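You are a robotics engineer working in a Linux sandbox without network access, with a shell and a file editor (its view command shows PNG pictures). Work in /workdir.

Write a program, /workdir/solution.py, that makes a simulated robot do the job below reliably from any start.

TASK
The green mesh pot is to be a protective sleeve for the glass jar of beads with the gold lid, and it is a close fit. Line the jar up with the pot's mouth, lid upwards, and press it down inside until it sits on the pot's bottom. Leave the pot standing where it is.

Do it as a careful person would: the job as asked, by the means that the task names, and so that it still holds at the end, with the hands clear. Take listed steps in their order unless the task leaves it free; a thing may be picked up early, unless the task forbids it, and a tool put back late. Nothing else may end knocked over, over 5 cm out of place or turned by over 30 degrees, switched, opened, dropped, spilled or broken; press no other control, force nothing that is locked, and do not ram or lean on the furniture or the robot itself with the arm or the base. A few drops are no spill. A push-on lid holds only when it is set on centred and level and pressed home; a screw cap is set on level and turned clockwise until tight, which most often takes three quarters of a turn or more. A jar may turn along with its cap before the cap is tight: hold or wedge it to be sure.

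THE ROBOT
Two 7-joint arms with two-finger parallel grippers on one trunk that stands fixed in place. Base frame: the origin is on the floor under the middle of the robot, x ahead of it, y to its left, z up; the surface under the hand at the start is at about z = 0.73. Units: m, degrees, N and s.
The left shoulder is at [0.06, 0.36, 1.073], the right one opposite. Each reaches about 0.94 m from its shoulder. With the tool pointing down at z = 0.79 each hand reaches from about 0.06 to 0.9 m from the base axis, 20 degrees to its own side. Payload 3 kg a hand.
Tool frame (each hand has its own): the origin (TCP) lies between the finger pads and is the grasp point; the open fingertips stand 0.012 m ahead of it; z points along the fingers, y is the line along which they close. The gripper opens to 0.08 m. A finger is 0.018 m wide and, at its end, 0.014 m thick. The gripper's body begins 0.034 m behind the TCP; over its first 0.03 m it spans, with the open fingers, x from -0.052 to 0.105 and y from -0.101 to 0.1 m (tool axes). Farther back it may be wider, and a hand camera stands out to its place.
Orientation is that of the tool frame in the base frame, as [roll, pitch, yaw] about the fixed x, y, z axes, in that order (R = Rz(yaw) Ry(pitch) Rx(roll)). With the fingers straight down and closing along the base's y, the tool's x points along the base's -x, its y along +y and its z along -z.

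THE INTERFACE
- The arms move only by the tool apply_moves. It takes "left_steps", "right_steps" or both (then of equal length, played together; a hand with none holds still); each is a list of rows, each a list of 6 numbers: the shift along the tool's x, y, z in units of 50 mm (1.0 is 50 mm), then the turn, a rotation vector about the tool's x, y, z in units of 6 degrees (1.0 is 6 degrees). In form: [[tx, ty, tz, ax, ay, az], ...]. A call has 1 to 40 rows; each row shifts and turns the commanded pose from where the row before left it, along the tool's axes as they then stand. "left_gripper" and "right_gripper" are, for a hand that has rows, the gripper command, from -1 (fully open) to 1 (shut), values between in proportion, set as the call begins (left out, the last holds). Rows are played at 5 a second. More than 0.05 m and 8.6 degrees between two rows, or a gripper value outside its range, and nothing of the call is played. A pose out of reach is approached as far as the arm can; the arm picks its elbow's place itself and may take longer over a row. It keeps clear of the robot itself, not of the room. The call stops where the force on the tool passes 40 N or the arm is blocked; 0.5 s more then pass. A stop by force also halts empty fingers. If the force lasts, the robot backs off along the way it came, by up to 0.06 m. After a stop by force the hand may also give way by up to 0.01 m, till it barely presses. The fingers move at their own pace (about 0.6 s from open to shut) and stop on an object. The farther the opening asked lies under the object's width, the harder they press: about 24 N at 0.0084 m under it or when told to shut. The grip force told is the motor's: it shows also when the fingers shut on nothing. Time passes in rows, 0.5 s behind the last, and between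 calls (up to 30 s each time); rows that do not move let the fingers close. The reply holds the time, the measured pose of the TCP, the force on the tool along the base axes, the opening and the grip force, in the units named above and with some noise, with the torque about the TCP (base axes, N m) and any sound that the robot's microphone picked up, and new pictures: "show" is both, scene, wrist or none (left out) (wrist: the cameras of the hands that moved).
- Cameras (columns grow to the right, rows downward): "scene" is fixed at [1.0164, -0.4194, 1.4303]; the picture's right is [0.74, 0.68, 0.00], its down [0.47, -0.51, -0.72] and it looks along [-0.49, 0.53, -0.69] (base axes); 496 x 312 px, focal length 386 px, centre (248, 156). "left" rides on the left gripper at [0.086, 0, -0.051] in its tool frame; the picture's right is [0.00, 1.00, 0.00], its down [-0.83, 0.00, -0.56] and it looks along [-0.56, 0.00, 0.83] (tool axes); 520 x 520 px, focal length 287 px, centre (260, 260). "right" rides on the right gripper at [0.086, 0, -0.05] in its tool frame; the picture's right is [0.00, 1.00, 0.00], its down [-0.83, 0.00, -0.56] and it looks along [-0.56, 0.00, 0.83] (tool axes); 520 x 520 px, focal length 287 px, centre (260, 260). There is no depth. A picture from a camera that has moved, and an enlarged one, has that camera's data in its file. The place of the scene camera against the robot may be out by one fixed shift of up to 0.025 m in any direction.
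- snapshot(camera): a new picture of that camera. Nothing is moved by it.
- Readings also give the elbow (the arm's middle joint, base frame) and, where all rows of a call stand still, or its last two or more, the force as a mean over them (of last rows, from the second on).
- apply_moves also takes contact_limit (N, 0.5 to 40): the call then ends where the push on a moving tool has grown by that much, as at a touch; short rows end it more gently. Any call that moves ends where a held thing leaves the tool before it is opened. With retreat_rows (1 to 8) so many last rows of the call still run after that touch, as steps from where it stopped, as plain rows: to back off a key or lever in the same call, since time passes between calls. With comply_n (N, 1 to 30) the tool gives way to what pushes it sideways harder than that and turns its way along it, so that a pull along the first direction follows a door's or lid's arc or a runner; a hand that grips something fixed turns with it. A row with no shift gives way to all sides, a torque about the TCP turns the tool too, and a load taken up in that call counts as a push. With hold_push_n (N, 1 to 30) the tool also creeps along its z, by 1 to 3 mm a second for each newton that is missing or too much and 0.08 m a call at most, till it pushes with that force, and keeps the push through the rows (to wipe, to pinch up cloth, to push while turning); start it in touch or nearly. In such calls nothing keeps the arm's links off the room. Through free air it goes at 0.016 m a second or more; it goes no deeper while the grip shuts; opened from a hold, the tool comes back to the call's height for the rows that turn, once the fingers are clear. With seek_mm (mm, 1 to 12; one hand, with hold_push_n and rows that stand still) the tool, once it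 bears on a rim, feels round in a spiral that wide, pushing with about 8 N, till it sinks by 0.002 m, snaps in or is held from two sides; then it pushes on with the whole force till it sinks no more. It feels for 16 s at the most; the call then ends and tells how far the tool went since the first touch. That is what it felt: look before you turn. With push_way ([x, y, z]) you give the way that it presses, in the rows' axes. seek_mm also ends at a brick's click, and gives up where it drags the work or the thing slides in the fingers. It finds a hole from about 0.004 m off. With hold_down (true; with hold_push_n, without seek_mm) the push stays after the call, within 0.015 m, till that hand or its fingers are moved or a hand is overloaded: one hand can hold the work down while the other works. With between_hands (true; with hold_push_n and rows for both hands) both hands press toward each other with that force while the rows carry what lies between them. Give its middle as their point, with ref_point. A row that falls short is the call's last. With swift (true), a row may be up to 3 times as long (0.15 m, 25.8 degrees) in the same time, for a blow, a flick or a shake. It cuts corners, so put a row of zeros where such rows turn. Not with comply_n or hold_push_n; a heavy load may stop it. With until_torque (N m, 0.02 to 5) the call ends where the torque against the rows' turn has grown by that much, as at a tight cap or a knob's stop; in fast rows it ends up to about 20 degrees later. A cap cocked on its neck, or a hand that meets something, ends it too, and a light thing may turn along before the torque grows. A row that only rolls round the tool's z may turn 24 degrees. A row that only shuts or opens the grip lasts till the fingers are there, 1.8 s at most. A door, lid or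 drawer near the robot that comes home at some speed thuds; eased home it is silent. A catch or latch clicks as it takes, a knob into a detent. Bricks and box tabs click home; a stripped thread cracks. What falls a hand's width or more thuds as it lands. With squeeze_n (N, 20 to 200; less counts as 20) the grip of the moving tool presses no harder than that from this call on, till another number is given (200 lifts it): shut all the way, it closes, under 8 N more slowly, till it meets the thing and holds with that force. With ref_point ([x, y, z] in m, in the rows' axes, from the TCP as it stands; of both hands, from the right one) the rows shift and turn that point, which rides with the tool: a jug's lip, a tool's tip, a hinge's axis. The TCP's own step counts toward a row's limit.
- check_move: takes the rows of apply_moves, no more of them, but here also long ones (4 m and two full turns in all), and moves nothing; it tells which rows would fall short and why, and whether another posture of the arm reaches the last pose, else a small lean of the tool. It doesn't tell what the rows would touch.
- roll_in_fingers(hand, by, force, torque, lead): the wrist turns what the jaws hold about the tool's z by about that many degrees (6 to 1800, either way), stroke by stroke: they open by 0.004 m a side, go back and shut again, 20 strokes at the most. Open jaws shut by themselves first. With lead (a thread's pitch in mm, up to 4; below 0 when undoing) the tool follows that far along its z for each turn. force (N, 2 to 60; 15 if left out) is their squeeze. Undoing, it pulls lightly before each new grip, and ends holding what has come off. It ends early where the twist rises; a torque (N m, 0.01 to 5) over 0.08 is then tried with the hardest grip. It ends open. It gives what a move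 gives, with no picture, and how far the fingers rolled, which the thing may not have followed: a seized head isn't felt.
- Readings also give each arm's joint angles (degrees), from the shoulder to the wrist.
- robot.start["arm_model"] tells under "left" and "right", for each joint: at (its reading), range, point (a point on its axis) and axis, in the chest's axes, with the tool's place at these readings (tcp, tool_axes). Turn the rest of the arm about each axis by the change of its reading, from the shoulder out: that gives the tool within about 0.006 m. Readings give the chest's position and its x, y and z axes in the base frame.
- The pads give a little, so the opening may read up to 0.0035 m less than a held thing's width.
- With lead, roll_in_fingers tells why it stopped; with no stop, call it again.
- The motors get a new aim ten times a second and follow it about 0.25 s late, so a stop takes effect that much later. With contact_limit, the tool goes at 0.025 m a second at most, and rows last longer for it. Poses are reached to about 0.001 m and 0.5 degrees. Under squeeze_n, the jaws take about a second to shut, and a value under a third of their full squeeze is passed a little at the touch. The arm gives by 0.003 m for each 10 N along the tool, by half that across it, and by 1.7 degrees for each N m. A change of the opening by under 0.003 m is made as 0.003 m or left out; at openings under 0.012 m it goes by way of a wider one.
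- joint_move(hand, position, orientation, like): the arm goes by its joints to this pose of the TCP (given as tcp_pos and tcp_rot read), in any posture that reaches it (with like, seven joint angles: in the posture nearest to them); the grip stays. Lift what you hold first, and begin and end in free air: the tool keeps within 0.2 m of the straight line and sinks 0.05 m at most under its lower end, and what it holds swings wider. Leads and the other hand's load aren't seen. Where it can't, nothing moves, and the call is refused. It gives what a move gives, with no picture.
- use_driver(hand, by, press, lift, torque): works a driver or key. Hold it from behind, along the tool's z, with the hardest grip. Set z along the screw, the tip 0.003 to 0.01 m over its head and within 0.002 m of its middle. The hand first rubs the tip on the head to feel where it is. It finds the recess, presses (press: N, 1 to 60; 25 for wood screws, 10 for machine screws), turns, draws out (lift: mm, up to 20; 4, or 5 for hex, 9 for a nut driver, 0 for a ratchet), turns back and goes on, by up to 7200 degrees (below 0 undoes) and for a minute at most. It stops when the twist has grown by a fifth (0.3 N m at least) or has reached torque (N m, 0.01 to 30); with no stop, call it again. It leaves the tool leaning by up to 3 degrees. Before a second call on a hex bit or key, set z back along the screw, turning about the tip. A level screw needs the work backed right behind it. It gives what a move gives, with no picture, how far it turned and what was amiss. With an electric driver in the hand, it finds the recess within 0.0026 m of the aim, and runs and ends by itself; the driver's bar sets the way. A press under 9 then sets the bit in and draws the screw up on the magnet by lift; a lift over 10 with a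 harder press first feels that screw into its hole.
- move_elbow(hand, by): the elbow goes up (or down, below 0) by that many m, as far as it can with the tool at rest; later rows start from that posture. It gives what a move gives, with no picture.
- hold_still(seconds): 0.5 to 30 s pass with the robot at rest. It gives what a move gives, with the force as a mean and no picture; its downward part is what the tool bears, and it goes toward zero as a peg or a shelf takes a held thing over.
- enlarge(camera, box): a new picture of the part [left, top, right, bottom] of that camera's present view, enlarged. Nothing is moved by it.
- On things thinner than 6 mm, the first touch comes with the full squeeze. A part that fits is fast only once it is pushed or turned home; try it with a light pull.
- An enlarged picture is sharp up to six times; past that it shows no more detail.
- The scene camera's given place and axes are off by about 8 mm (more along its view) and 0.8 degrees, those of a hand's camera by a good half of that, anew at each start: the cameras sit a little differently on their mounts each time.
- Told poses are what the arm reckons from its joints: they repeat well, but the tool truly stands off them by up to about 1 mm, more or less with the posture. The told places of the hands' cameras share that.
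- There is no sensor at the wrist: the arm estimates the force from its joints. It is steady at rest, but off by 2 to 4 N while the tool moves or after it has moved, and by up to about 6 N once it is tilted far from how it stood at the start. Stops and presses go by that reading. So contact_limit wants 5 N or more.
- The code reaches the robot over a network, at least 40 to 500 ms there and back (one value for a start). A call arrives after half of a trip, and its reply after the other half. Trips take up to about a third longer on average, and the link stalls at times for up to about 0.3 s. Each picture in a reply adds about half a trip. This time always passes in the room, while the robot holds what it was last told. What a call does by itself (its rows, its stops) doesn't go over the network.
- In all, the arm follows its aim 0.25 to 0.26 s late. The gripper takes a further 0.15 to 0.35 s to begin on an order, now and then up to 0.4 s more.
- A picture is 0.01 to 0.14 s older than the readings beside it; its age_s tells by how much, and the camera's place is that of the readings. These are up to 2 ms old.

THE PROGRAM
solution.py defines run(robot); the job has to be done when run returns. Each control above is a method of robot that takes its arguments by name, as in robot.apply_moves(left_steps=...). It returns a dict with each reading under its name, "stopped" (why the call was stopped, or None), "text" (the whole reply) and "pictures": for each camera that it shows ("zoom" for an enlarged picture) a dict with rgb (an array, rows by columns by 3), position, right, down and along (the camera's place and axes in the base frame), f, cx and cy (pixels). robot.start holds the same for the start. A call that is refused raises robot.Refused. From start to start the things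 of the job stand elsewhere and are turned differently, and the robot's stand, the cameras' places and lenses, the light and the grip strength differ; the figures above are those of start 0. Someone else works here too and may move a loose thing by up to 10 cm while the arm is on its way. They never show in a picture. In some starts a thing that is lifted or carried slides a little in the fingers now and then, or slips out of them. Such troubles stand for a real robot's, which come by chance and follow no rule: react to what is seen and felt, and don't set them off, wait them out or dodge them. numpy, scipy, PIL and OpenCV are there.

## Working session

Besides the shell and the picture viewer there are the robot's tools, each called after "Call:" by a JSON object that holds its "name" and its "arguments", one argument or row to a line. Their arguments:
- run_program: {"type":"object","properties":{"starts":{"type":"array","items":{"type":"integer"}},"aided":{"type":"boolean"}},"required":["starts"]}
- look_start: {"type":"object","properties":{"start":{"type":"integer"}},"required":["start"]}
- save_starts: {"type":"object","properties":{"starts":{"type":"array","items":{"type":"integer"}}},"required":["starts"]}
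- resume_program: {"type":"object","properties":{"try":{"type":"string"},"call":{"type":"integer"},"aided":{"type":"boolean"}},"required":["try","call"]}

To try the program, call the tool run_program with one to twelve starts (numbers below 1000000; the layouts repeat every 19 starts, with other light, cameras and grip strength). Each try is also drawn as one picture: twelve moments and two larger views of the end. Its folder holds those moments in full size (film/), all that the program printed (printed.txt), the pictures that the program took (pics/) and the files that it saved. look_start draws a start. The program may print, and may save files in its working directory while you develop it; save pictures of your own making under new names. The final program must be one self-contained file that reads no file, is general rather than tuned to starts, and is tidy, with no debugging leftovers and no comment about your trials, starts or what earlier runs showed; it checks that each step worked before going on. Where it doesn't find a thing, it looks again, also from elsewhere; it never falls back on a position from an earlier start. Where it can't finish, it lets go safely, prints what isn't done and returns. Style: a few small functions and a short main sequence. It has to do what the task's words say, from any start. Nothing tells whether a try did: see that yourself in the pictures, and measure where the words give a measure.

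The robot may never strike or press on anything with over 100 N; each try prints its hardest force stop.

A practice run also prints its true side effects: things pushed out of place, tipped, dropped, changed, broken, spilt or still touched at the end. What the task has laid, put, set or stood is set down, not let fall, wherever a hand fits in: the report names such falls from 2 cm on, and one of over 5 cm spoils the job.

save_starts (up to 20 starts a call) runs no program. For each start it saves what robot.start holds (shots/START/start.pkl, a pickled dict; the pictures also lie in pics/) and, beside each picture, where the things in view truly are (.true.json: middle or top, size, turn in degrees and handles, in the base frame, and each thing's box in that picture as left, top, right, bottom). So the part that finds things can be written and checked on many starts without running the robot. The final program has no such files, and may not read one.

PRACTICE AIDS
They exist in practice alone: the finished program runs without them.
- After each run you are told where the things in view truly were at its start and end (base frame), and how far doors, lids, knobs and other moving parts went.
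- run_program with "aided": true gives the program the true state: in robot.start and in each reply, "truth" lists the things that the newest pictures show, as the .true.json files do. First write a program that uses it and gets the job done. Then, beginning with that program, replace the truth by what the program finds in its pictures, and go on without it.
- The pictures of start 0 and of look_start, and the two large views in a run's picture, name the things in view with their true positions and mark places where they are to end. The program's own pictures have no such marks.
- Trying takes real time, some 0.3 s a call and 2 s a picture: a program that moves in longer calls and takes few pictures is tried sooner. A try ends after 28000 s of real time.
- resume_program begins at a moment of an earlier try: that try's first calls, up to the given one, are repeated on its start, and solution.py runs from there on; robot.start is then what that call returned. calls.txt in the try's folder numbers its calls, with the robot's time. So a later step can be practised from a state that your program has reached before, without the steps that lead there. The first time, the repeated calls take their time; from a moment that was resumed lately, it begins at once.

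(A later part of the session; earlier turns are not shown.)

View /workdir/pics/sheet0.png

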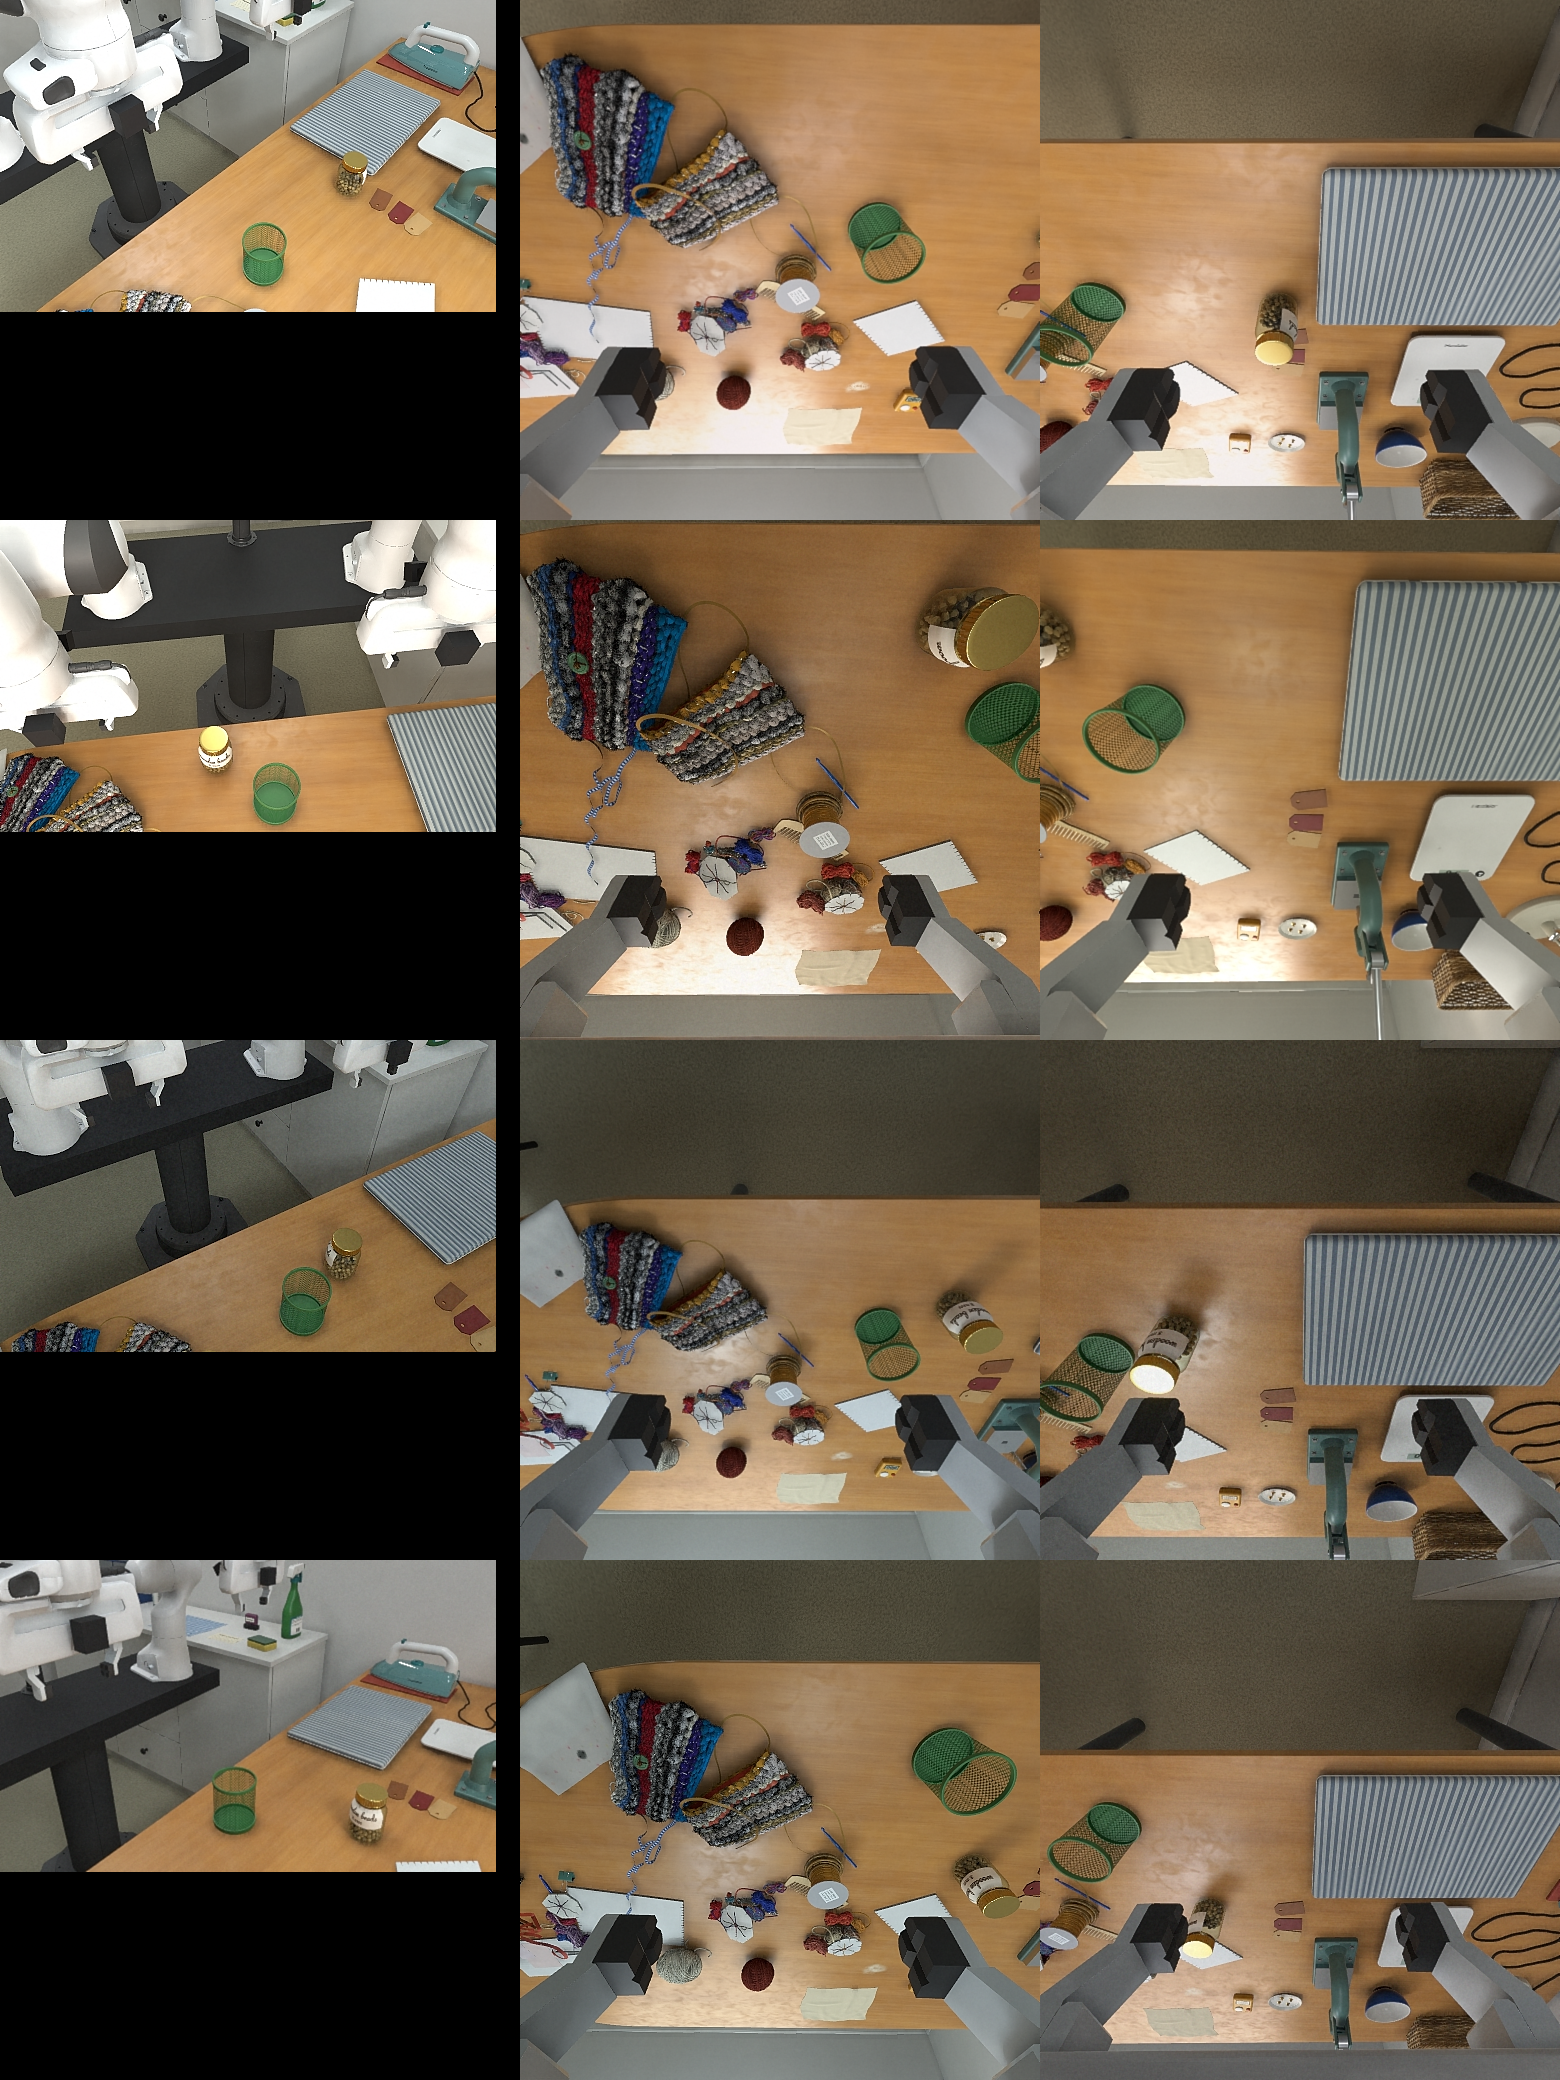

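View /workdir/pics/sheet1.png

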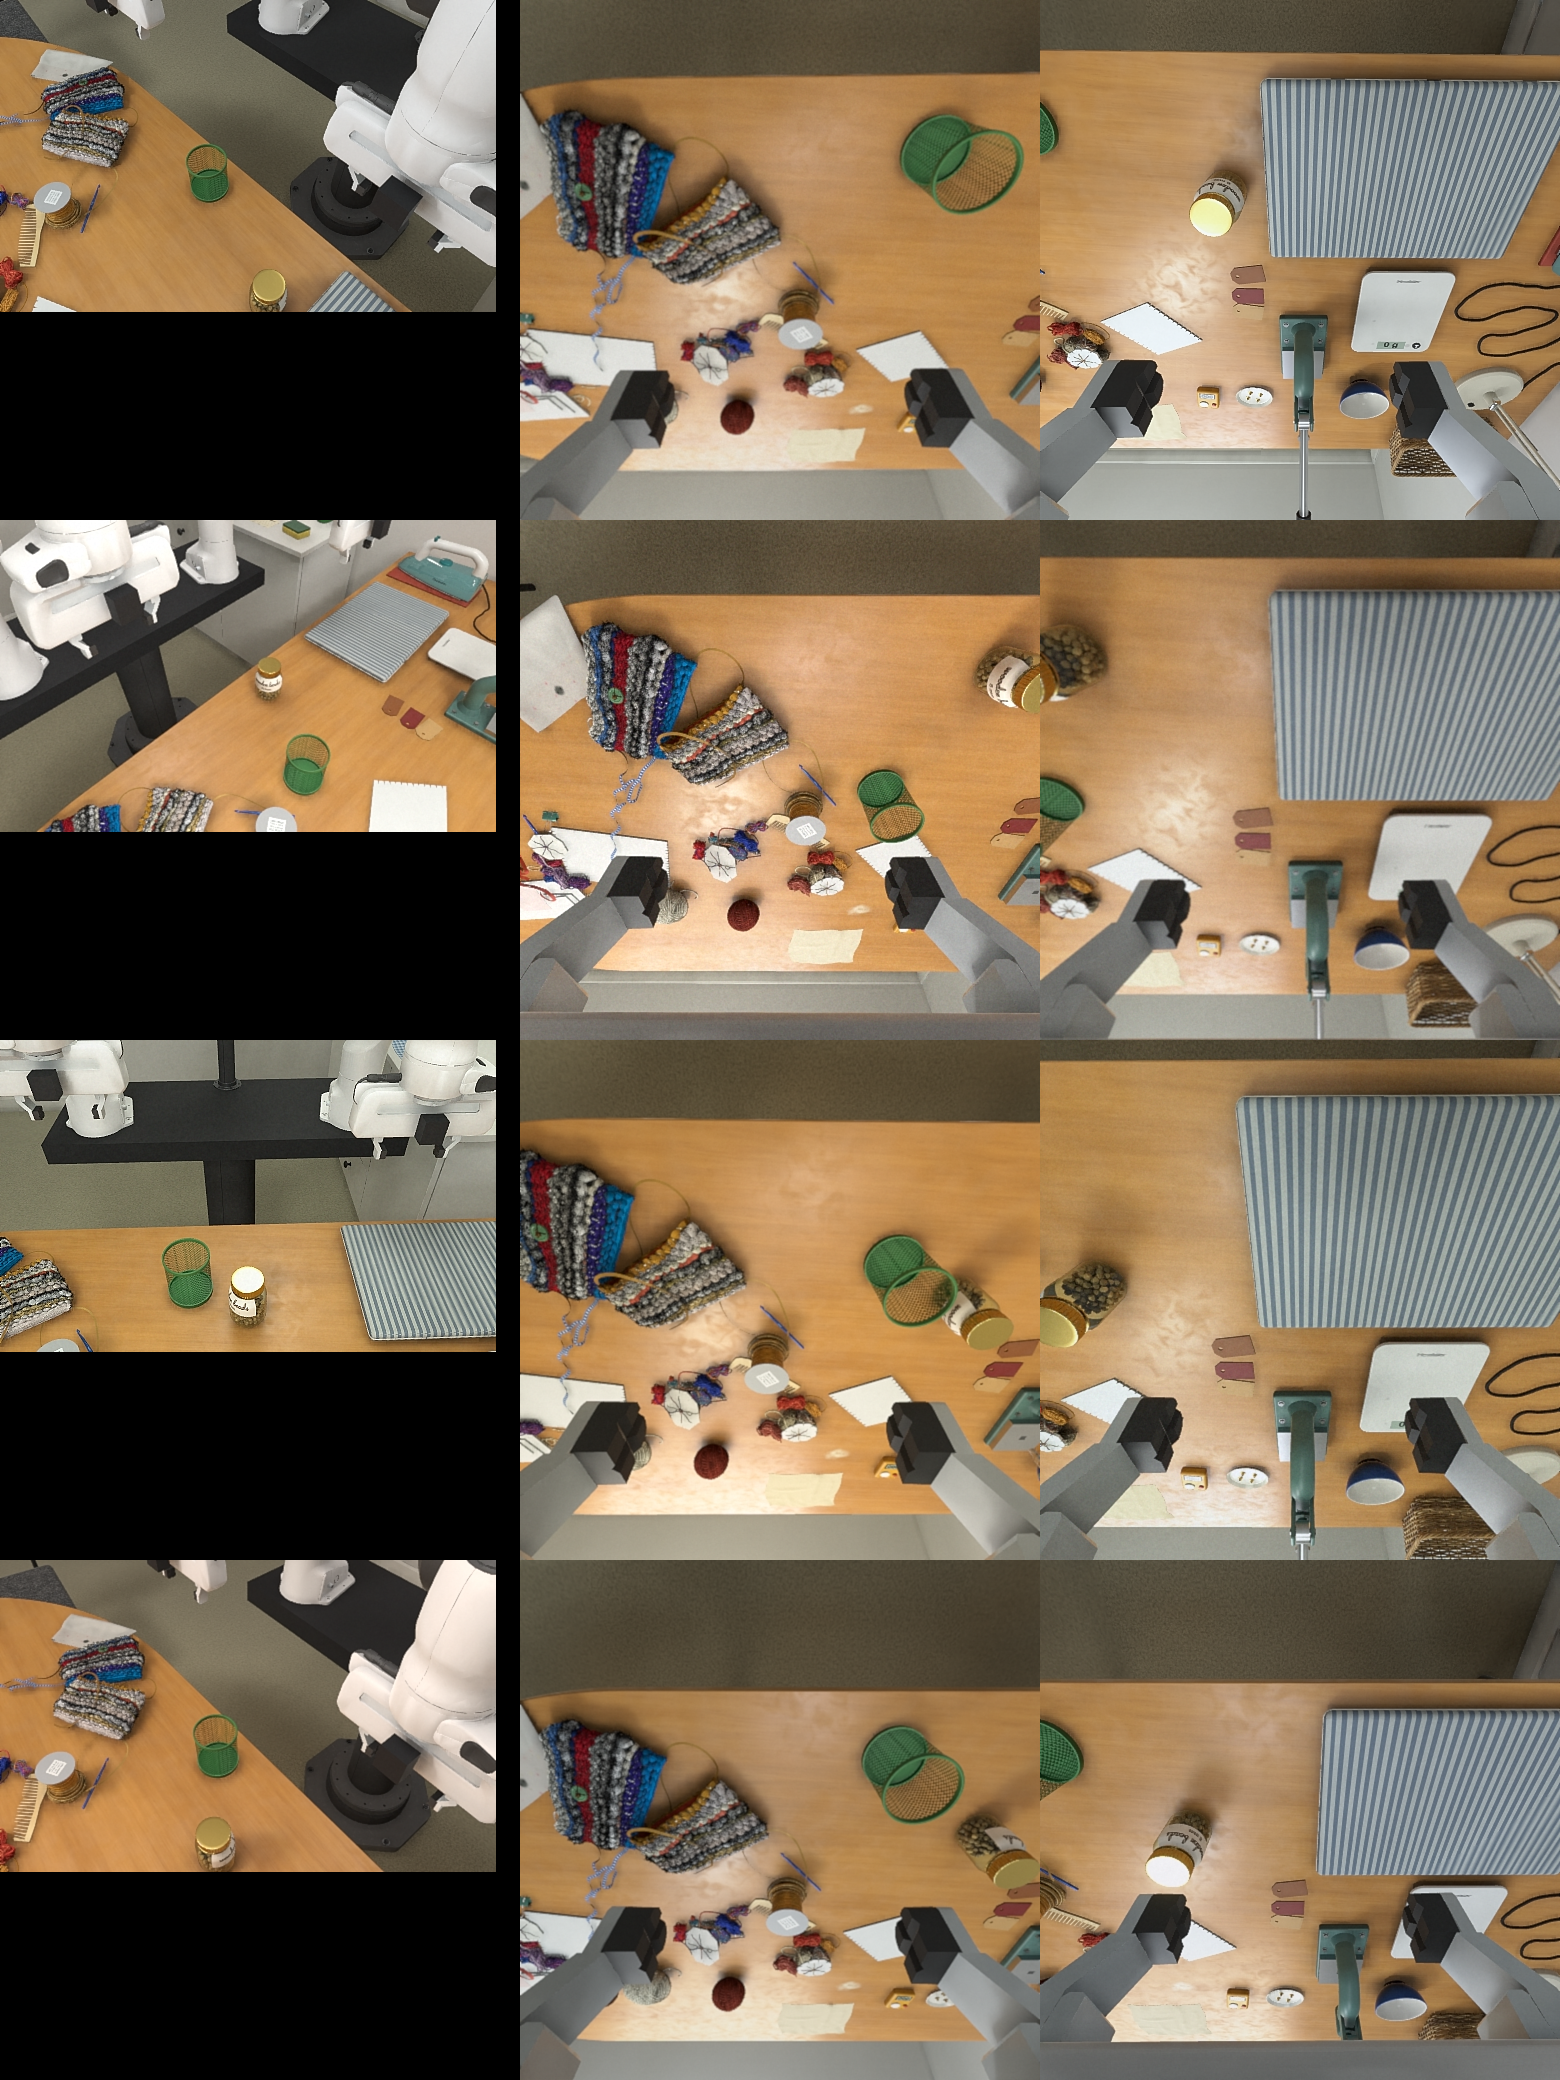

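```bash
cd /workdir; cat > truth.py <<'E'
import pickle,json,numpy as np
def load(i):
    s=pickle.load(open(f'/workdir/shots/{i}/start.pkl','rb'))
    T={}
    for c in ['scene','left','right']:
        for t in json.load(open(f'/workdir/shots/{i}/pics/000_{c}.true.json'))['things']:
            T[t['name']]=t
    return s,T
E
python3 - <<'E'
from truth import *
for i in range(19):
    s,T=load(i)
    c=np.array(s['chest position'])
    out=[]
    for h in ['left','right']:
        sh=c+np.array(s['arm_model'][h]['point'][0])
        out.append([round(float(np.hypot(*(np.array(T[n]['centre'])-sh)[:2])),3) for n in ['bead jar','hook pot']])
    print(i,c,s['chest axes'][0],s['arm_model']['left']['point'][0],out,round(float(np.linalg.norm(np.array(T['bead jar']['centre'])-T['hook pot']['centre'])),3))
E
```

```text
0 [-0.0000e+00  2.0000e-04  1.0729e+00] [1.0, 0.0, 0.0] [0.06, 0.36, 0.0] [[0.741, 0.856], [0.896, 0.747]] 0.297
1 [ 0.0000e+00 -1.0000e-04  1.0731e+00] [1.0, -0.0002, 0.0] [0.06, 0.36, 0.0] [[0.69, 0.705], [0.54, 0.678]] 0.144
2 [-1.0000e-04  1.0000e-04  1.0731e+00] [1.0, 0.0, 0.0] [0.06, 0.36, 0.0] [[0.754, 0.853], [0.803, 0.791]] 0.133
3 [ 0.0000e+00 -1.0000e-04  1.0729e+00] [1.0, -0.0002, 0.0] [0.06, 0.36, 0.0] [[0.904, 0.772], [0.927, 0.681]] 0.247
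4 [-1.0000e-04  1.0000e-04  1.0731e+00] [1.0, -0.0002, 0.0] [0.06, 0.36, 0.0] [[0.658, 0.696], [0.829, 0.606]] 0.276
5 [1.0000e-04 0.0000e+00 1.0731e+00] [1.0, -0.0002, 0.0] [0.06, 0.36, 0.0] [[0.576, 0.817], [0.656, 0.767]] 0.241
6 [ 1.0000e-04 -0.0000e+00  1.0731e+00] [1.0, -0.0002, 0.0] [0.06, 0.36, 0.0] [[0.707, 0.716], [0.746, 0.648]] 0.117
7 [ 2.0000e-04 -1.0000e-04  1.0731e+00] [1.0, -0.0002, 0.0] [0.06, 0.36, 0.0] [[0.708, 0.68], [0.802, 0.617]] 0.196
8 [-1.000e-04  1.000e-04  1.073e+00] [1.0, 0.0, 0.0] [0.06, 0.36, 0.0] [[0.862, 0.643], [0.983, 0.742]] 0.258
9 [ 1.0000e-04 -1.0000e-04  1.0731e+00] [1.0, 0.0, 0.0] [0.06, 0.36, 0.0] [[0.67, 0.757], [0.609, 0.72]] 0.118
10 [0.    0.    1.073] [1.0, -0.0002, 0.0] [0.06, 0.36, 0.0] [[0.607, 0.734], [0.634, 0.767]] 0.153
11 [-1.0000e-04 -1.0000e-04  1.0731e+00] [1.0, -0.0002, 0.0] [0.06, 0.36, 0.0] [[0.834, 0.607], [0.769, 0.573]] 0.25
12 [-0.     -0.      1.0729] [1.0, -0.0002, 0.0] [0.06, 0.36, 0.0] [[0.81, 0.665], [0.709, 0.617]] 0.148
13 [0.    0.    1.073] [1.0, -0.0002, 0.0] [0.06, 0.36, 0.0] [[0.844, 0.74], [0.841, 0.533]] 0.315
14 [ 1.000e-04 -2.000e-04  1.073e+00] [1.0, -0.0002, 0.0] [0.06, 0.36, 0.0] [[0.775, 0.908], [0.9, 0.825]] 0.249
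15 [-2.000e-04 -1.000e-04  1.073e+00] [1.0, 0.0, 0.0] [0.06, 0.36, 0.0] [[0.76, 0.64], [0.886, 0.792]] 0.124
16 [-0.000e+00  2.000e-04  1.073e+00] [1.0, 0.0, 0.0] [0.06, 0.36, 0.0] [[0.758, 0.795], [0.717, 0.592]] 0.17
17 [-1.0000e-04 -1.0000e-04  1.0727e+00] [1.0, -0.0002, 0.0] [0.06, 0.36, 0.0] [[0.821, 0.761], [0.898, 0.664]] 0.251
18 [ 2.000e-04 -1.000e-04  1.073e+00] [1.0, -0.0002, 0.0] [0.06, 0.36, 0.0] [[0.747, 0.788], [0.743, 0.654]] 0.136
```

```bash
cd /workdir; mkdir -p dev; cat > dev/base.py <<'E'
import numpy as np, cv2, pickle
from scipy.spatial.transform import Rotation as Rot

def tool_rot(heading, lean, flip=False):
    """heading: direction (deg) in which fingers lean; lean in deg"""
    R = Rot.from_euler('z', heading, degrees=True) * Rot.from_euler('y', -lean, degrees=True) * Rot.from_matrix(np.diag([-1.,1.,-1.]))
    if flip: R = R * Rot.from_euler('z', 180, degrees=True)
    return R.as_matrix()

class Arm:
    def __init__(s, robot, hand):
        s.robot, s.hand, s.last = robot, hand, robot.start
        s.log=[]
    @property
    def p(s): return np.array(s.last[s.hand+'_tcp_pos'])
    @property
    def R(s): return Rot.from_euler('xyz', s.last[s.hand+'_tcp_rot'], degrees=True).as_matrix()
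    def rows(s, p, R, step=0.04, turn=7.5, p0=None, R0=None):
        p0 = s.p if p0 is None else p0; R0 = s.R if R0 is None else R0
        rv = Rot.from_matrix(R0.T@R).as_rotvec()
        n = int(max(1, np.ceil(np.linalg.norm(p-p0)/step), np.ceil(np.degrees(np.linalg.norm(rv))/turn)))
        out=[]
        for i in range(n):
            Ri = R0@Rot.from_rotvec(rv*i/n).as_matrix()
            out.append(list(map(float,np.r_[Ri.T@(p-p0)/n/0.05, np.degrees(rv)/n/6])))
        return out
    def play(s, rows, grip=None, **kw):
        for i in range(0,len(rows),40):
            a={s.hand+'_steps':rows[i:i+40]}
            if grip is not None: a[s.hand+'_gripper']=grip
            s.last = s.robot.apply_moves(**a, **kw)
            if s.last['stopped']: break
        return s.last
    def go(s, p, R=None, step=0.04, turn=7.5, **kw):
        return s.play(s.rows(np.array(p,float), s.R if R is None else R, step, turn), **kw)
    def say(s, tag):
        h=s.hand; r=s.last
        print(tag, 't',r['time_s'], r[h+'_tcp_pos'], r[h+'_tcp_rot'], 'F',r[h+'_wrist_force'],'T',r[h+'_torque'],'w',r[h+'_grip_width'],r[h+'_gripper_force'],'stop',r['stopped'])
    def snap(s, tag, cam=None):
        cam=cam or s.hand
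        r=s.robot.snapshot(camera=cam)
        s.log.append(dict(tag=tag,cam=cam,pic=r['pictures'][cam],p=s.p,R=s.R,truth=r.get('truth')))
        return r
def thing(r,name):
    T=r['truth']
    if isinstance(T,dict):
        T=T.get('things',T)
    for t in T:
        if t['name']==name: return t
E
cat > dev/e1.py <<'E'
def run(robot):
    print(type(robot.start['truth']), str(robot.start['truth'])[:300])
    jar=np.array(thing(robot.start,'bead jar')['centre']); pot=np.array(thing(robot.start,'hook pot')['centre'])
    a=Arm(robot,'right')
    R=tool_rot(20,0)
    a.go([pot[0],pot[1],0.95],R); a.say('over pot'); r=a.snap('pot'); print(r.keys()); print(r['text'])
    a.go([jar[0],jar[1],0.95],R); a.say('over jar'); a.snap('jar')
    a.go([jar[0],jar[1],0.87],R); a.say('over jar'); a.snap('jar')
    a.go([jar[0],jar[1],0.826],R,step=0.02); a.say('at jar'); a.snap('jar')
    a.play([[0]*6],grip=1); a.say('shut'); a.snap('held'); print(a.last['text'])
    a.go([jar[0],jar[1],0.94],R,step=0.02); a.say('lift'); a.snap('held')
    a.last=robot.hold_still(seconds=1); a.say('still')
    a.go([pot[0],pot[1],0.94],R,step=0.02); a.say('over pot'); a.snap('held');a.snap('held','scene')
    for z in np.arange(0.925,0.835,-0.01):
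        a.go([pot[0],pot[1],z],R,step=0.005,contact_limit=15); a.say('down %.3f'%z)
        if a.last['stopped']: print(a.last['text']); break
    r=a.snap('in'); print(thing(r,'bead jar'),thing(r,'hook pot'))
    a.play([[0]*6]*3,grip=-1); a.say('open'); print(a.last['text'])
    a.go(a.p+[0,0,0.06],R); r=a.snap('after'); print(thing(r,'bead jar'),thing(r,'hook pot'))
    a.play([[0]*6]*3,grip=1)
    a.go([pot[0],pot[1],0.835],R,step=0.004,contact_limit=25); a.say('press'); print(a.last['text'])
    a.go(a.p+[0,0,0.08],R,grip=-1); r=a.snap('after'); print(thing(r,'bead jar'),thing(r,'hook pot'))
    pickle.dump(a.log,open('log.pkl','wb'))
E
cat dev/base.py dev/e1.py > solution.py
```

```text
(no output)
```

Call:
{"name": "run_program", "arguments": {
  "starts": [1],
  "aided": true
}}

```text
start 1: the program ran to its end; ended at 49 s after 34 calls; force stops 0; side effects: none; picture: runs/002_start1/film.png
truly, at the start (base frame, m): bead jar middle [0.548, -0.128, 0.776], turned 82.0 degrees; hook pot middle [0.65, -0.026, 0.779], turned -91.0 degrees; lid middle [0.548, -0.128, 0.819], turned 82.0 degrees; woven pouch middle [0.665, -0.376, 0.748]; gold strap middle [0.684, -0.402, 0.76]; gold strap end middle [0.57, -0.388, 0.732]; gold ribbon middle [0.727, -0.258, 0.731]; woven pouch middle [0.593, -0.497, 0.747]; ribbon spool middle [0.806, -0.243, 0.765], turned 32.0 degrees; crochet hook middle [0.76, -0.217, 0.732], turned -90.0 degrees; rainbow yarn hank middle [0.857, -0.334, 0.737], turned -90.0 degrees; weaving comb middle [0.876, -0.248, 0.732], turned -90.0 degrees; leather tag middle [0.805, 0.194, 0.731], turned -82.0 degrees; yarn strand middle [0.884, -0.388, 0.736]; royal blue yarn hank middle [0.893, -0.358, 0.738],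 turned -90.0 degrees; flowered ribbon end middle [0.751, -0.568, 0.734]
truly, at the end (base frame, m): bead jar middle [0.651, -0.024, 0.78], turned 81.0 degrees; hook pot middle [0.651, -0.025, 0.779], turned -91.0 degrees; lid middle [0.651, -0.024, 0.823], turned 81.0 degrees; crochet hook middle [0.76, -0.217, 0.732], turned -90.0 degrees; gold ribbon middle [0.727, -0.258, 0.731]; ribbon spool middle [0.806, -0.243, 0.765], turned 32.0 degrees; leather tag middle [0.805, 0.194, 0.731], turned -82.0 degrees; leather tag middle [0.857, 0.19, 0.731], turned -91.0 degrees; small card loom middle [0.954, -0.024, 0.732], turned -90.0 degrees; weaving comb middle [0.876, -0.248, 0.732], turned -90.0 degrees; yarn strand middle [0.956, -0.14, 0.731]; leather tag middle [0.899, 0.186, 0.731], turned -100.0 degrees; rust-red yarn hank middle [0.944, -0.2, 0.739]; woven pouch middle [0.665, -0.376, 0.748]; mustard-yellow yarn hank middle [0.97, -0.152, 0.737], turned -90.0 degrees; flecked grey yarn hank middle [0.99, -0.17, 0.743], turned -90.0 degrees
779], 'size': [0.08, 0.08, 0.098], 'yaw': -91.0, 'tilt': 0, 'foot_top_z': [0.73, 0.828]}
open t 38.7 [0.6505, -0.025, 0.8405] [-179.9, 0.0, -160.0] F [-0.1, 1.0, 1.3] T [0.0, 0.03, 0.14] w 0.0801 0.0 stop None
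time_s: 38.7
left_tcp_pos: [0.585, 0.1753, 1.0726]
left_tcp_rot: [-180.0, 0.0, -180.0]
left_wrist_force: [-0.1, -1.8, 1.7]
left_mean force: [-0.15, -1.78, 1.66]
left_torque: [0.13, -0.11, -0.05]
left_grip_width: 0.0801
left_gripper_force: 0.0
left_joint angles: [13.0, 1.5, 6.4, 116.4, -0.2, 62.1, 19.5]
left_elbow: [0.146, 0.3309, 1.3871]
right_tcp_pos: [0.6505, -0.025, 0.8405]
right_tcp_rot: [-179.9, 0.0, -160.0]
right_wrist_force: [-0.1, 1.0, 1.3]
right_mean force: [-0.01, 0.82, 1.57]
right_torque: [0.0, 0.03, 0.14]
right_grip_width: 0.0801
right_gripper_force: 0.0
right_joint angles: [21.8, 39.7, 8.8, 96.4, -8.1, 44.6, 14.4]
right_elbow: [0.3008, -0.2499, 1.264]
right joints allow a turn about the tool's z of: [130.0, -250.0]
chest position: [0.0, -0.0001, 1.0731]
chest axes: [[1.0, 0.0, 0.0], [0.0, 1.0, 0.0], [0.0, 0.0, 1.0]]
{'name': 'bead jar', 'centre': [0.65, -0.024, 0.78], 'size': [0.064, 0.064, 0.093], 'yaw': 81.0, 'tilt': 0, 'foot_top_z': [0.734, 0.827]} {'name': 'hook pot', 'centre': [0.651, -0.026, 0.779], 'size': [0.08, 0.08, 0.098], 'yaw': -91.0, 'tilt': 0, 'foot_top_z': [0.73, 0.828]}
press t 46.8 [0.6505, -0.0245, 0.8425] [180.0, 0.1, -160.0] F [-2.5, -1.7, 13.0] T [0.15, 0.04, 0.13] w 0.0 19.8 stop None
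time_s: 46.8
left_tcp_pos: [0.5847, 0.1753, 1.0728]
left_tcp_rot: [-180.0, 0.0, -180.0]
left_wrist_force: [-0.6, -2.0, 2.0]
left_torque: [0.14, -0.01, -0.23]
left_grip_width: 0.0801
left_gripper_force: 0.1
left_joint angles: [13.0, 1.5, 6.4, 116.4, -0.2, 62.0, 19.5]
left_elbow: [0.146, 0.3309, 1.3871]
right_tcp_pos: [0.6505, -0.0245, 0.8425]
right_tcp_rot: [180.0, 0.1, -160.0]
right_wrist_force: [-2.5, -1.7, 13.0]
right_torque: [0.15, 0.04, 0.13]
right_grip_width: 0.0
right_gripper_force: 19.8
right_joint angles: [21.8, 39.6, 8.8, 96.4, -8.0, 44.6, 14.4]
right_elbow: [0.3, -0.25, 1.265]
right joints allow a turn about the tool's z of: [130.0, -250.0]
chest position: [-0.0003, -0.0001, 1.0731]
chest axes: [[1.0, 0.0, 0.0003], [0.0, 1.0, 0.0], [-0.0003, 0.0, 1.0]]
{'name': 'bead jar', 'centre': [0.651, -0.024, 0.78], 'size': [0.064, 0.064, 0.093], 'yaw': 81.0, 'tilt': 0, 'foot_top_z': [0.734, 0.827]} {'name': 'hook pot', 'centre': [0.651, -0.025, 0.779], 'size': [0.08, 0.08, 0.098], 'yaw': -91.0, 'tilt': 0, 'foot_top_z': [0.73, 0.828]}
```

```bash
cd /workdir; ls -R runs/002_start1 | head -60; grep -E "^(over|at|shut|lift|still|down|open|press|\{)" runs/002_start1/printed.txt | cut -c1-330; cat runs/002_start1/calls.txt | cut -c1-150
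```

```text
runs/002_start1:
calls.txt
film
film.png
log.pkl
pics
printed.txt
solution.py

runs/002_start1/film:
00_0s.png
01_5s.png
02_13s.png
03_13s.png
04_18s.png
05_21s.png
06_27s.png
07_33s.png
08_39s.png
09_39s.png
10_47s.png
11_49s.png

runs/002_start1/pics:
000_left.json
000_left.png
000_right.json
000_right.png
000_scene.json
000_scene.png
002_right.json
002_right.png
005_right.json
005_right.png
007_right.json
007_right.png
009_right.json
009_right.png
012_right.json
012_right.png
014_right.json
014_right.png
018_right.json
018_right.png
019_scene.json
019_scene.png
032_right.json
032_right.png
036_right.json
036_right.png
041_right.json
041_right.png
over pot t 2.4 [0.6494, -0.0263, 0.9497] [-179.7, -0.1, -160.3] F [-0.2, -1.1, -0.5] T [0.23, -0.06, 0.01] w 0.0801 0.1 stop None
over jar t 5.4 [0.5496, -0.1276, 0.9498] [179.8, 0.1, -160.0] F [1.8, -0.6, -0.8] T [0.15, 0.21, 0.09] w 0.0801 0.1 stop None
over jar t 7.9 [0.5471, -0.1285, 0.8701] [179.8, 0.2, -160.0] F [1.2, 0.5, 0.2] T [0.06, 0.15, 0.03] w 0.0801 0.1 stop None
at jar t 10.0 [0.5481, -0.1288, 0.826] [-179.7, -0.2, -160.0] F [-0.6, 1.8, 0.2] T [-0.1, -0.09, 0.02] w 0.0801 0.1 stop None
shut t 12.7 [0.5479, -0.1285, 0.8262] [-179.8, -0.1, -160.0] F [-0.5, 1.5, -0.1] T [-0.03, -0.08, 0.03] w 0.0534 25.0 stop None
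lift t 15.3 [0.548, -0.1283, 0.9394] [-179.8, -0.2, -160.0] F [0.3, 0.7, -1.9] T [-0.04, -0.11, -0.05] w 0.0534 25.3 stop None
still t 17.7 [0.548, -0.1282, 0.9398] [-179.8, -0.2, -160.0] F [0.2, 0.7, -1.5] T [-0.05, -0.12, -0.08] w 0.0534 24.8 stop None
over pot t 20.2 [0.65, -0.0256, 0.9406] [179.8, 0.0, -159.5] F [-1.1, -0.1, -2.5] T [0.14, -0.24, -0.05] w 0.0534 25.0 stop None
down 0.925 t 23.0 [0.6501, -0.0259, 0.9249] [179.8, 0.0, -160.0] F [-1.3, 1.2, -1.6] T [-0.01, -0.16, 0.02] w 0.0534 25.0 stop None
down 0.915 t 24.2 [0.6505, -0.0259, 0.9153] [-179.5, 0.2, -160.0] F [-1.8, 0.4, -1.3] T [0.02, -0.27, -0.02] w 0.0534 24.9 stop None
down 0.905 t 25.7 [0.6492, -0.026, 0.9053] [179.8, 0.0, -160.0] F [-1.8, 1.5, -0.2] T [0.04, -0.42, 0.18] w 0.0534 25.3 stop None
down 0.895 t 27.2 [0.6502, -0.0264, 0.8947] [179.8, 0.0, -160.0] F [-0.4, 1.0, -0.1] T [0.01, -0.25, 0.22] w 0.0534 25.3 stop None
down 0.885 t 28.5 [0.6503, -0.0254, 0.8858] [179.8, 0.0, -160.0] F [0.7, -0.2, -0.6] T [0.03, -0.2, 0.25] w 0.0534 25.0 stop None
down 0.875 t 29.9 [0.65, -0.026, 0.8743] [-179.8, -0.2, -160.0] F [2.1, 1.3, 0.1] T [0.09, 0.12, 0.14] w 0.0534 24.6 stop None
down 0.865 t 31.2 [0.65, -0.0262, 0.8654] [-179.8, -0.2, -160.0] F [1.1, 0.7, 0.3] T [0.0, 0.17, 0.27] w 0.0534 25.4 stop None
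down 0.855 t 32.7 [0.6502, -0.0259, 0.8549] [-180.0, 0.4, -160.0] F [0.7, 0.7, -1.5] T [-0.03, 0.2, 0.25] w 0.0534 24.6 stop None
down 0.845 t 34.0 [0.6498, -0.027, 0.8454] [179.7, 0.0, -160.0] F [0.6, 1.2, -0.4] T [-0.07, 0.07, 0.18] w 0.0534 25.2 stop None
down 0.835 t 35.5 [0.6505, -0.0251, 0.8404] [-179.9, -0.1, -160.0] F [-1.6, -0.6, 9.0] T [0.06, 0.12, 0.19] w 0.0534 25.0 stop None
{'name': 'bead jar', 'centre': [0.65, -0.025, 0.79], 'size': [0.064, 0.064, 0.093], 'yaw': 82.0, 'tilt': 0, 'foot_top_z': [0.744, 0.837]} {'name': 'hook pot', 'centre': [0.651, -0.026, 0.779], 'size': [0.08, 0.08, 0.098], 'yaw': -91.0, 'tilt': 0, 'foot_top_z': [0.73, 0.828]}
open t 38.7 [0.6505, -0.025, 0.8405] [-179.9, 0.0, -160.0] F [-0.1, 1.0, 1.3] T [0.0, 0.03, 0.14] w 0.0801 0.0 stop None
{'name': 'bead jar', 'centre': [0.65, -0.024, 0.78], 'size': [0.064, 0.064, 0.093], 'yaw': 81.0, 'tilt': 0, 'foot_top_z': [0.734, 0.827]} {'name': 'hook pot', 'centre': [0.651, -0.026, 0.779], 'size': [0.08, 0.08, 0.098], 'yaw': -91.0, 'tilt': 0, 'foot_top_z': [0.73, 0.828]}
press t 46.8 [0.6505, -0.0245, 0.8425] [180.0, 0.1, -160.0] F [-2.5, -1.7, 13.0] T [0.15, 0.04, 0.13] w 0.0 19.8 stop None
{'name': 'bead jar', 'centre': [0.651, -0.024, 0.78], 'size': [0.064, 0.064, 0.093], 'yaw': 81.0, 'tilt': 0, 'foot_top_z': [0.734, 0.827]} {'name': 'hook pot', 'centre': [0.651, -0.025, 0.779], 'size': [0.08, 0.08, 0.098], 'yaw': -91.0, 'tilt': 0, 'foot_top_z': [0.73, 0.828]}
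1 2.4 s apply_moves
2 2.8 s snapshot
3 5.4 s apply_moves
4 5.7 s snapshot
5 7.9 s apply_moves
6 8.3 s snapshot
7 10.0 s apply_moves
8 10.4 s snapshot
9 12.7 s apply_moves
10 13.0 s snapshot
11 15.3 s apply_moves
12 15.7 s snapshot
13 17.7 s hold_still
14 20.2 s apply_moves
15 20.6 s snapshot
16 21.1 s snapshot
17 23.0 s apply_moves
18 24.2 s apply_moves
19 25.7 s apply_moves
20 27.2 s apply_moves
21 28.5 s apply_moves
22 29.9 s apply_moves
23 31.2 s apply_moves
24 32.7 s apply_moves
25 34.0 s apply_moves
26 35.5 s apply_moves
27 35.8 s snapshot
28 38.7 s apply_moves
29 40.1 s apply_moves
30 40.5 s snapshot
31 42.9 s apply_moves
32 46.8 s apply_moves
33 48.5 s apply_moves
34 48.9 s snapshot
```

View /workdir/runs/002_start1/film.png

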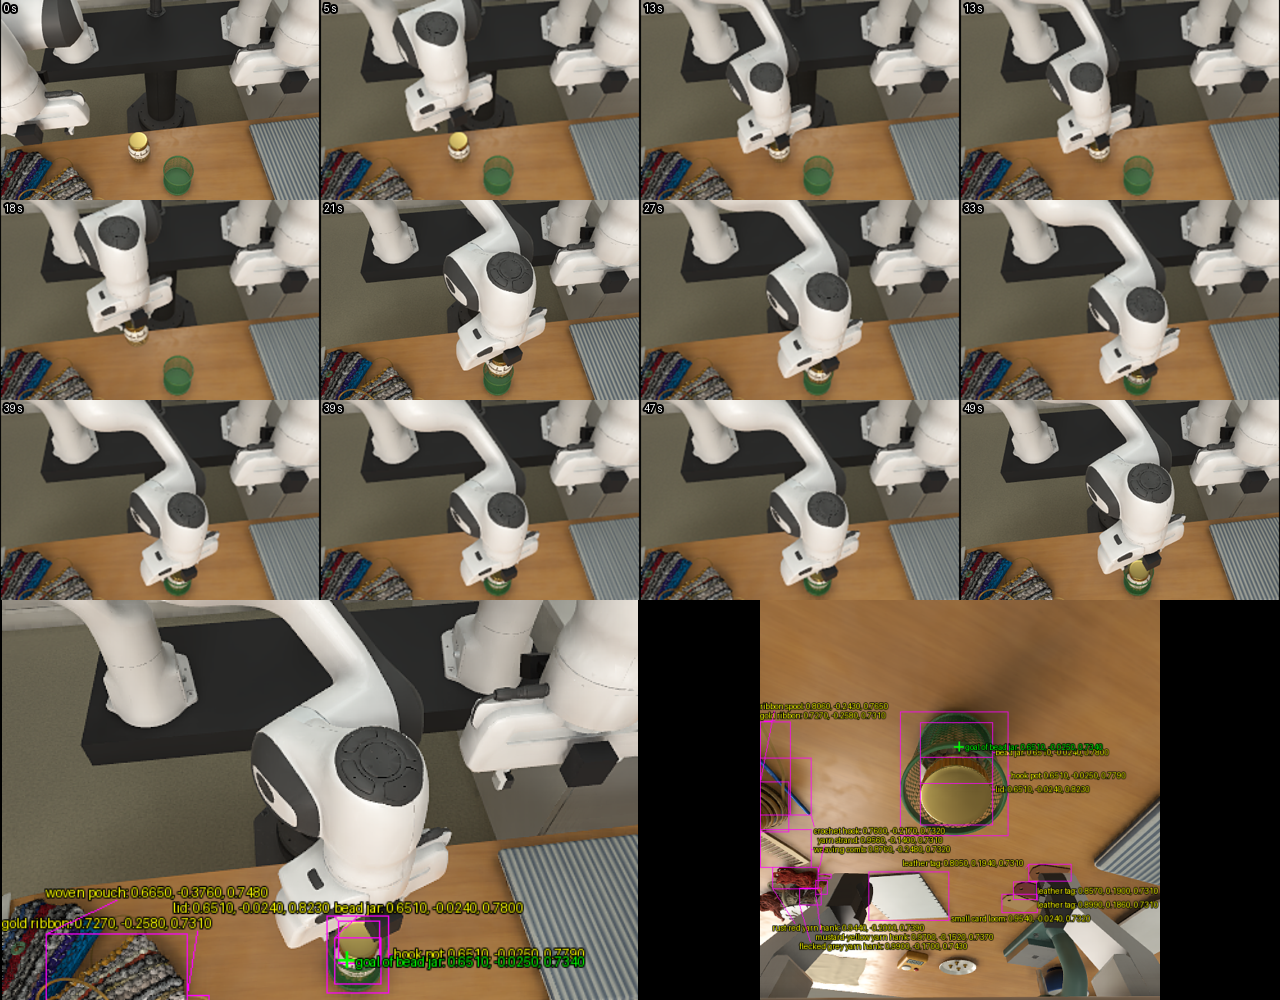

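```bash
cd /workdir; cat > sheet.py <<'E'
import sys
from PIL import Image, ImageDraw
out,cols,scale=sys.argv[1],int(sys.argv[2]),float(sys.argv[3]); fs=sys.argv[4:]
S=int(520*scale)
im=Image.new('RGB',(S*cols,S*((len(fs)+cols-1)//cols)))
for i,f in enumerate(fs):
    p=Image.open(f).convert('RGB'); k=S/max(p.size); p=p.resize((int(p.width*k),int(p.height*k)),Image.LANCZOS)
    ImageDraw.Draw(p).text((2,2),'/'.join(f.split('/')[-3:]),fill=(255,0,255))
    im.paste(p,((i%cols)*S,(i//cols)*S))
im.save(out)
E
python3 sheet.py pics/s.png 3 1 runs/002_start1/pics/0{02,05,07,09,14,18,32,36,41}_right.png
```

```text
(no output)
```

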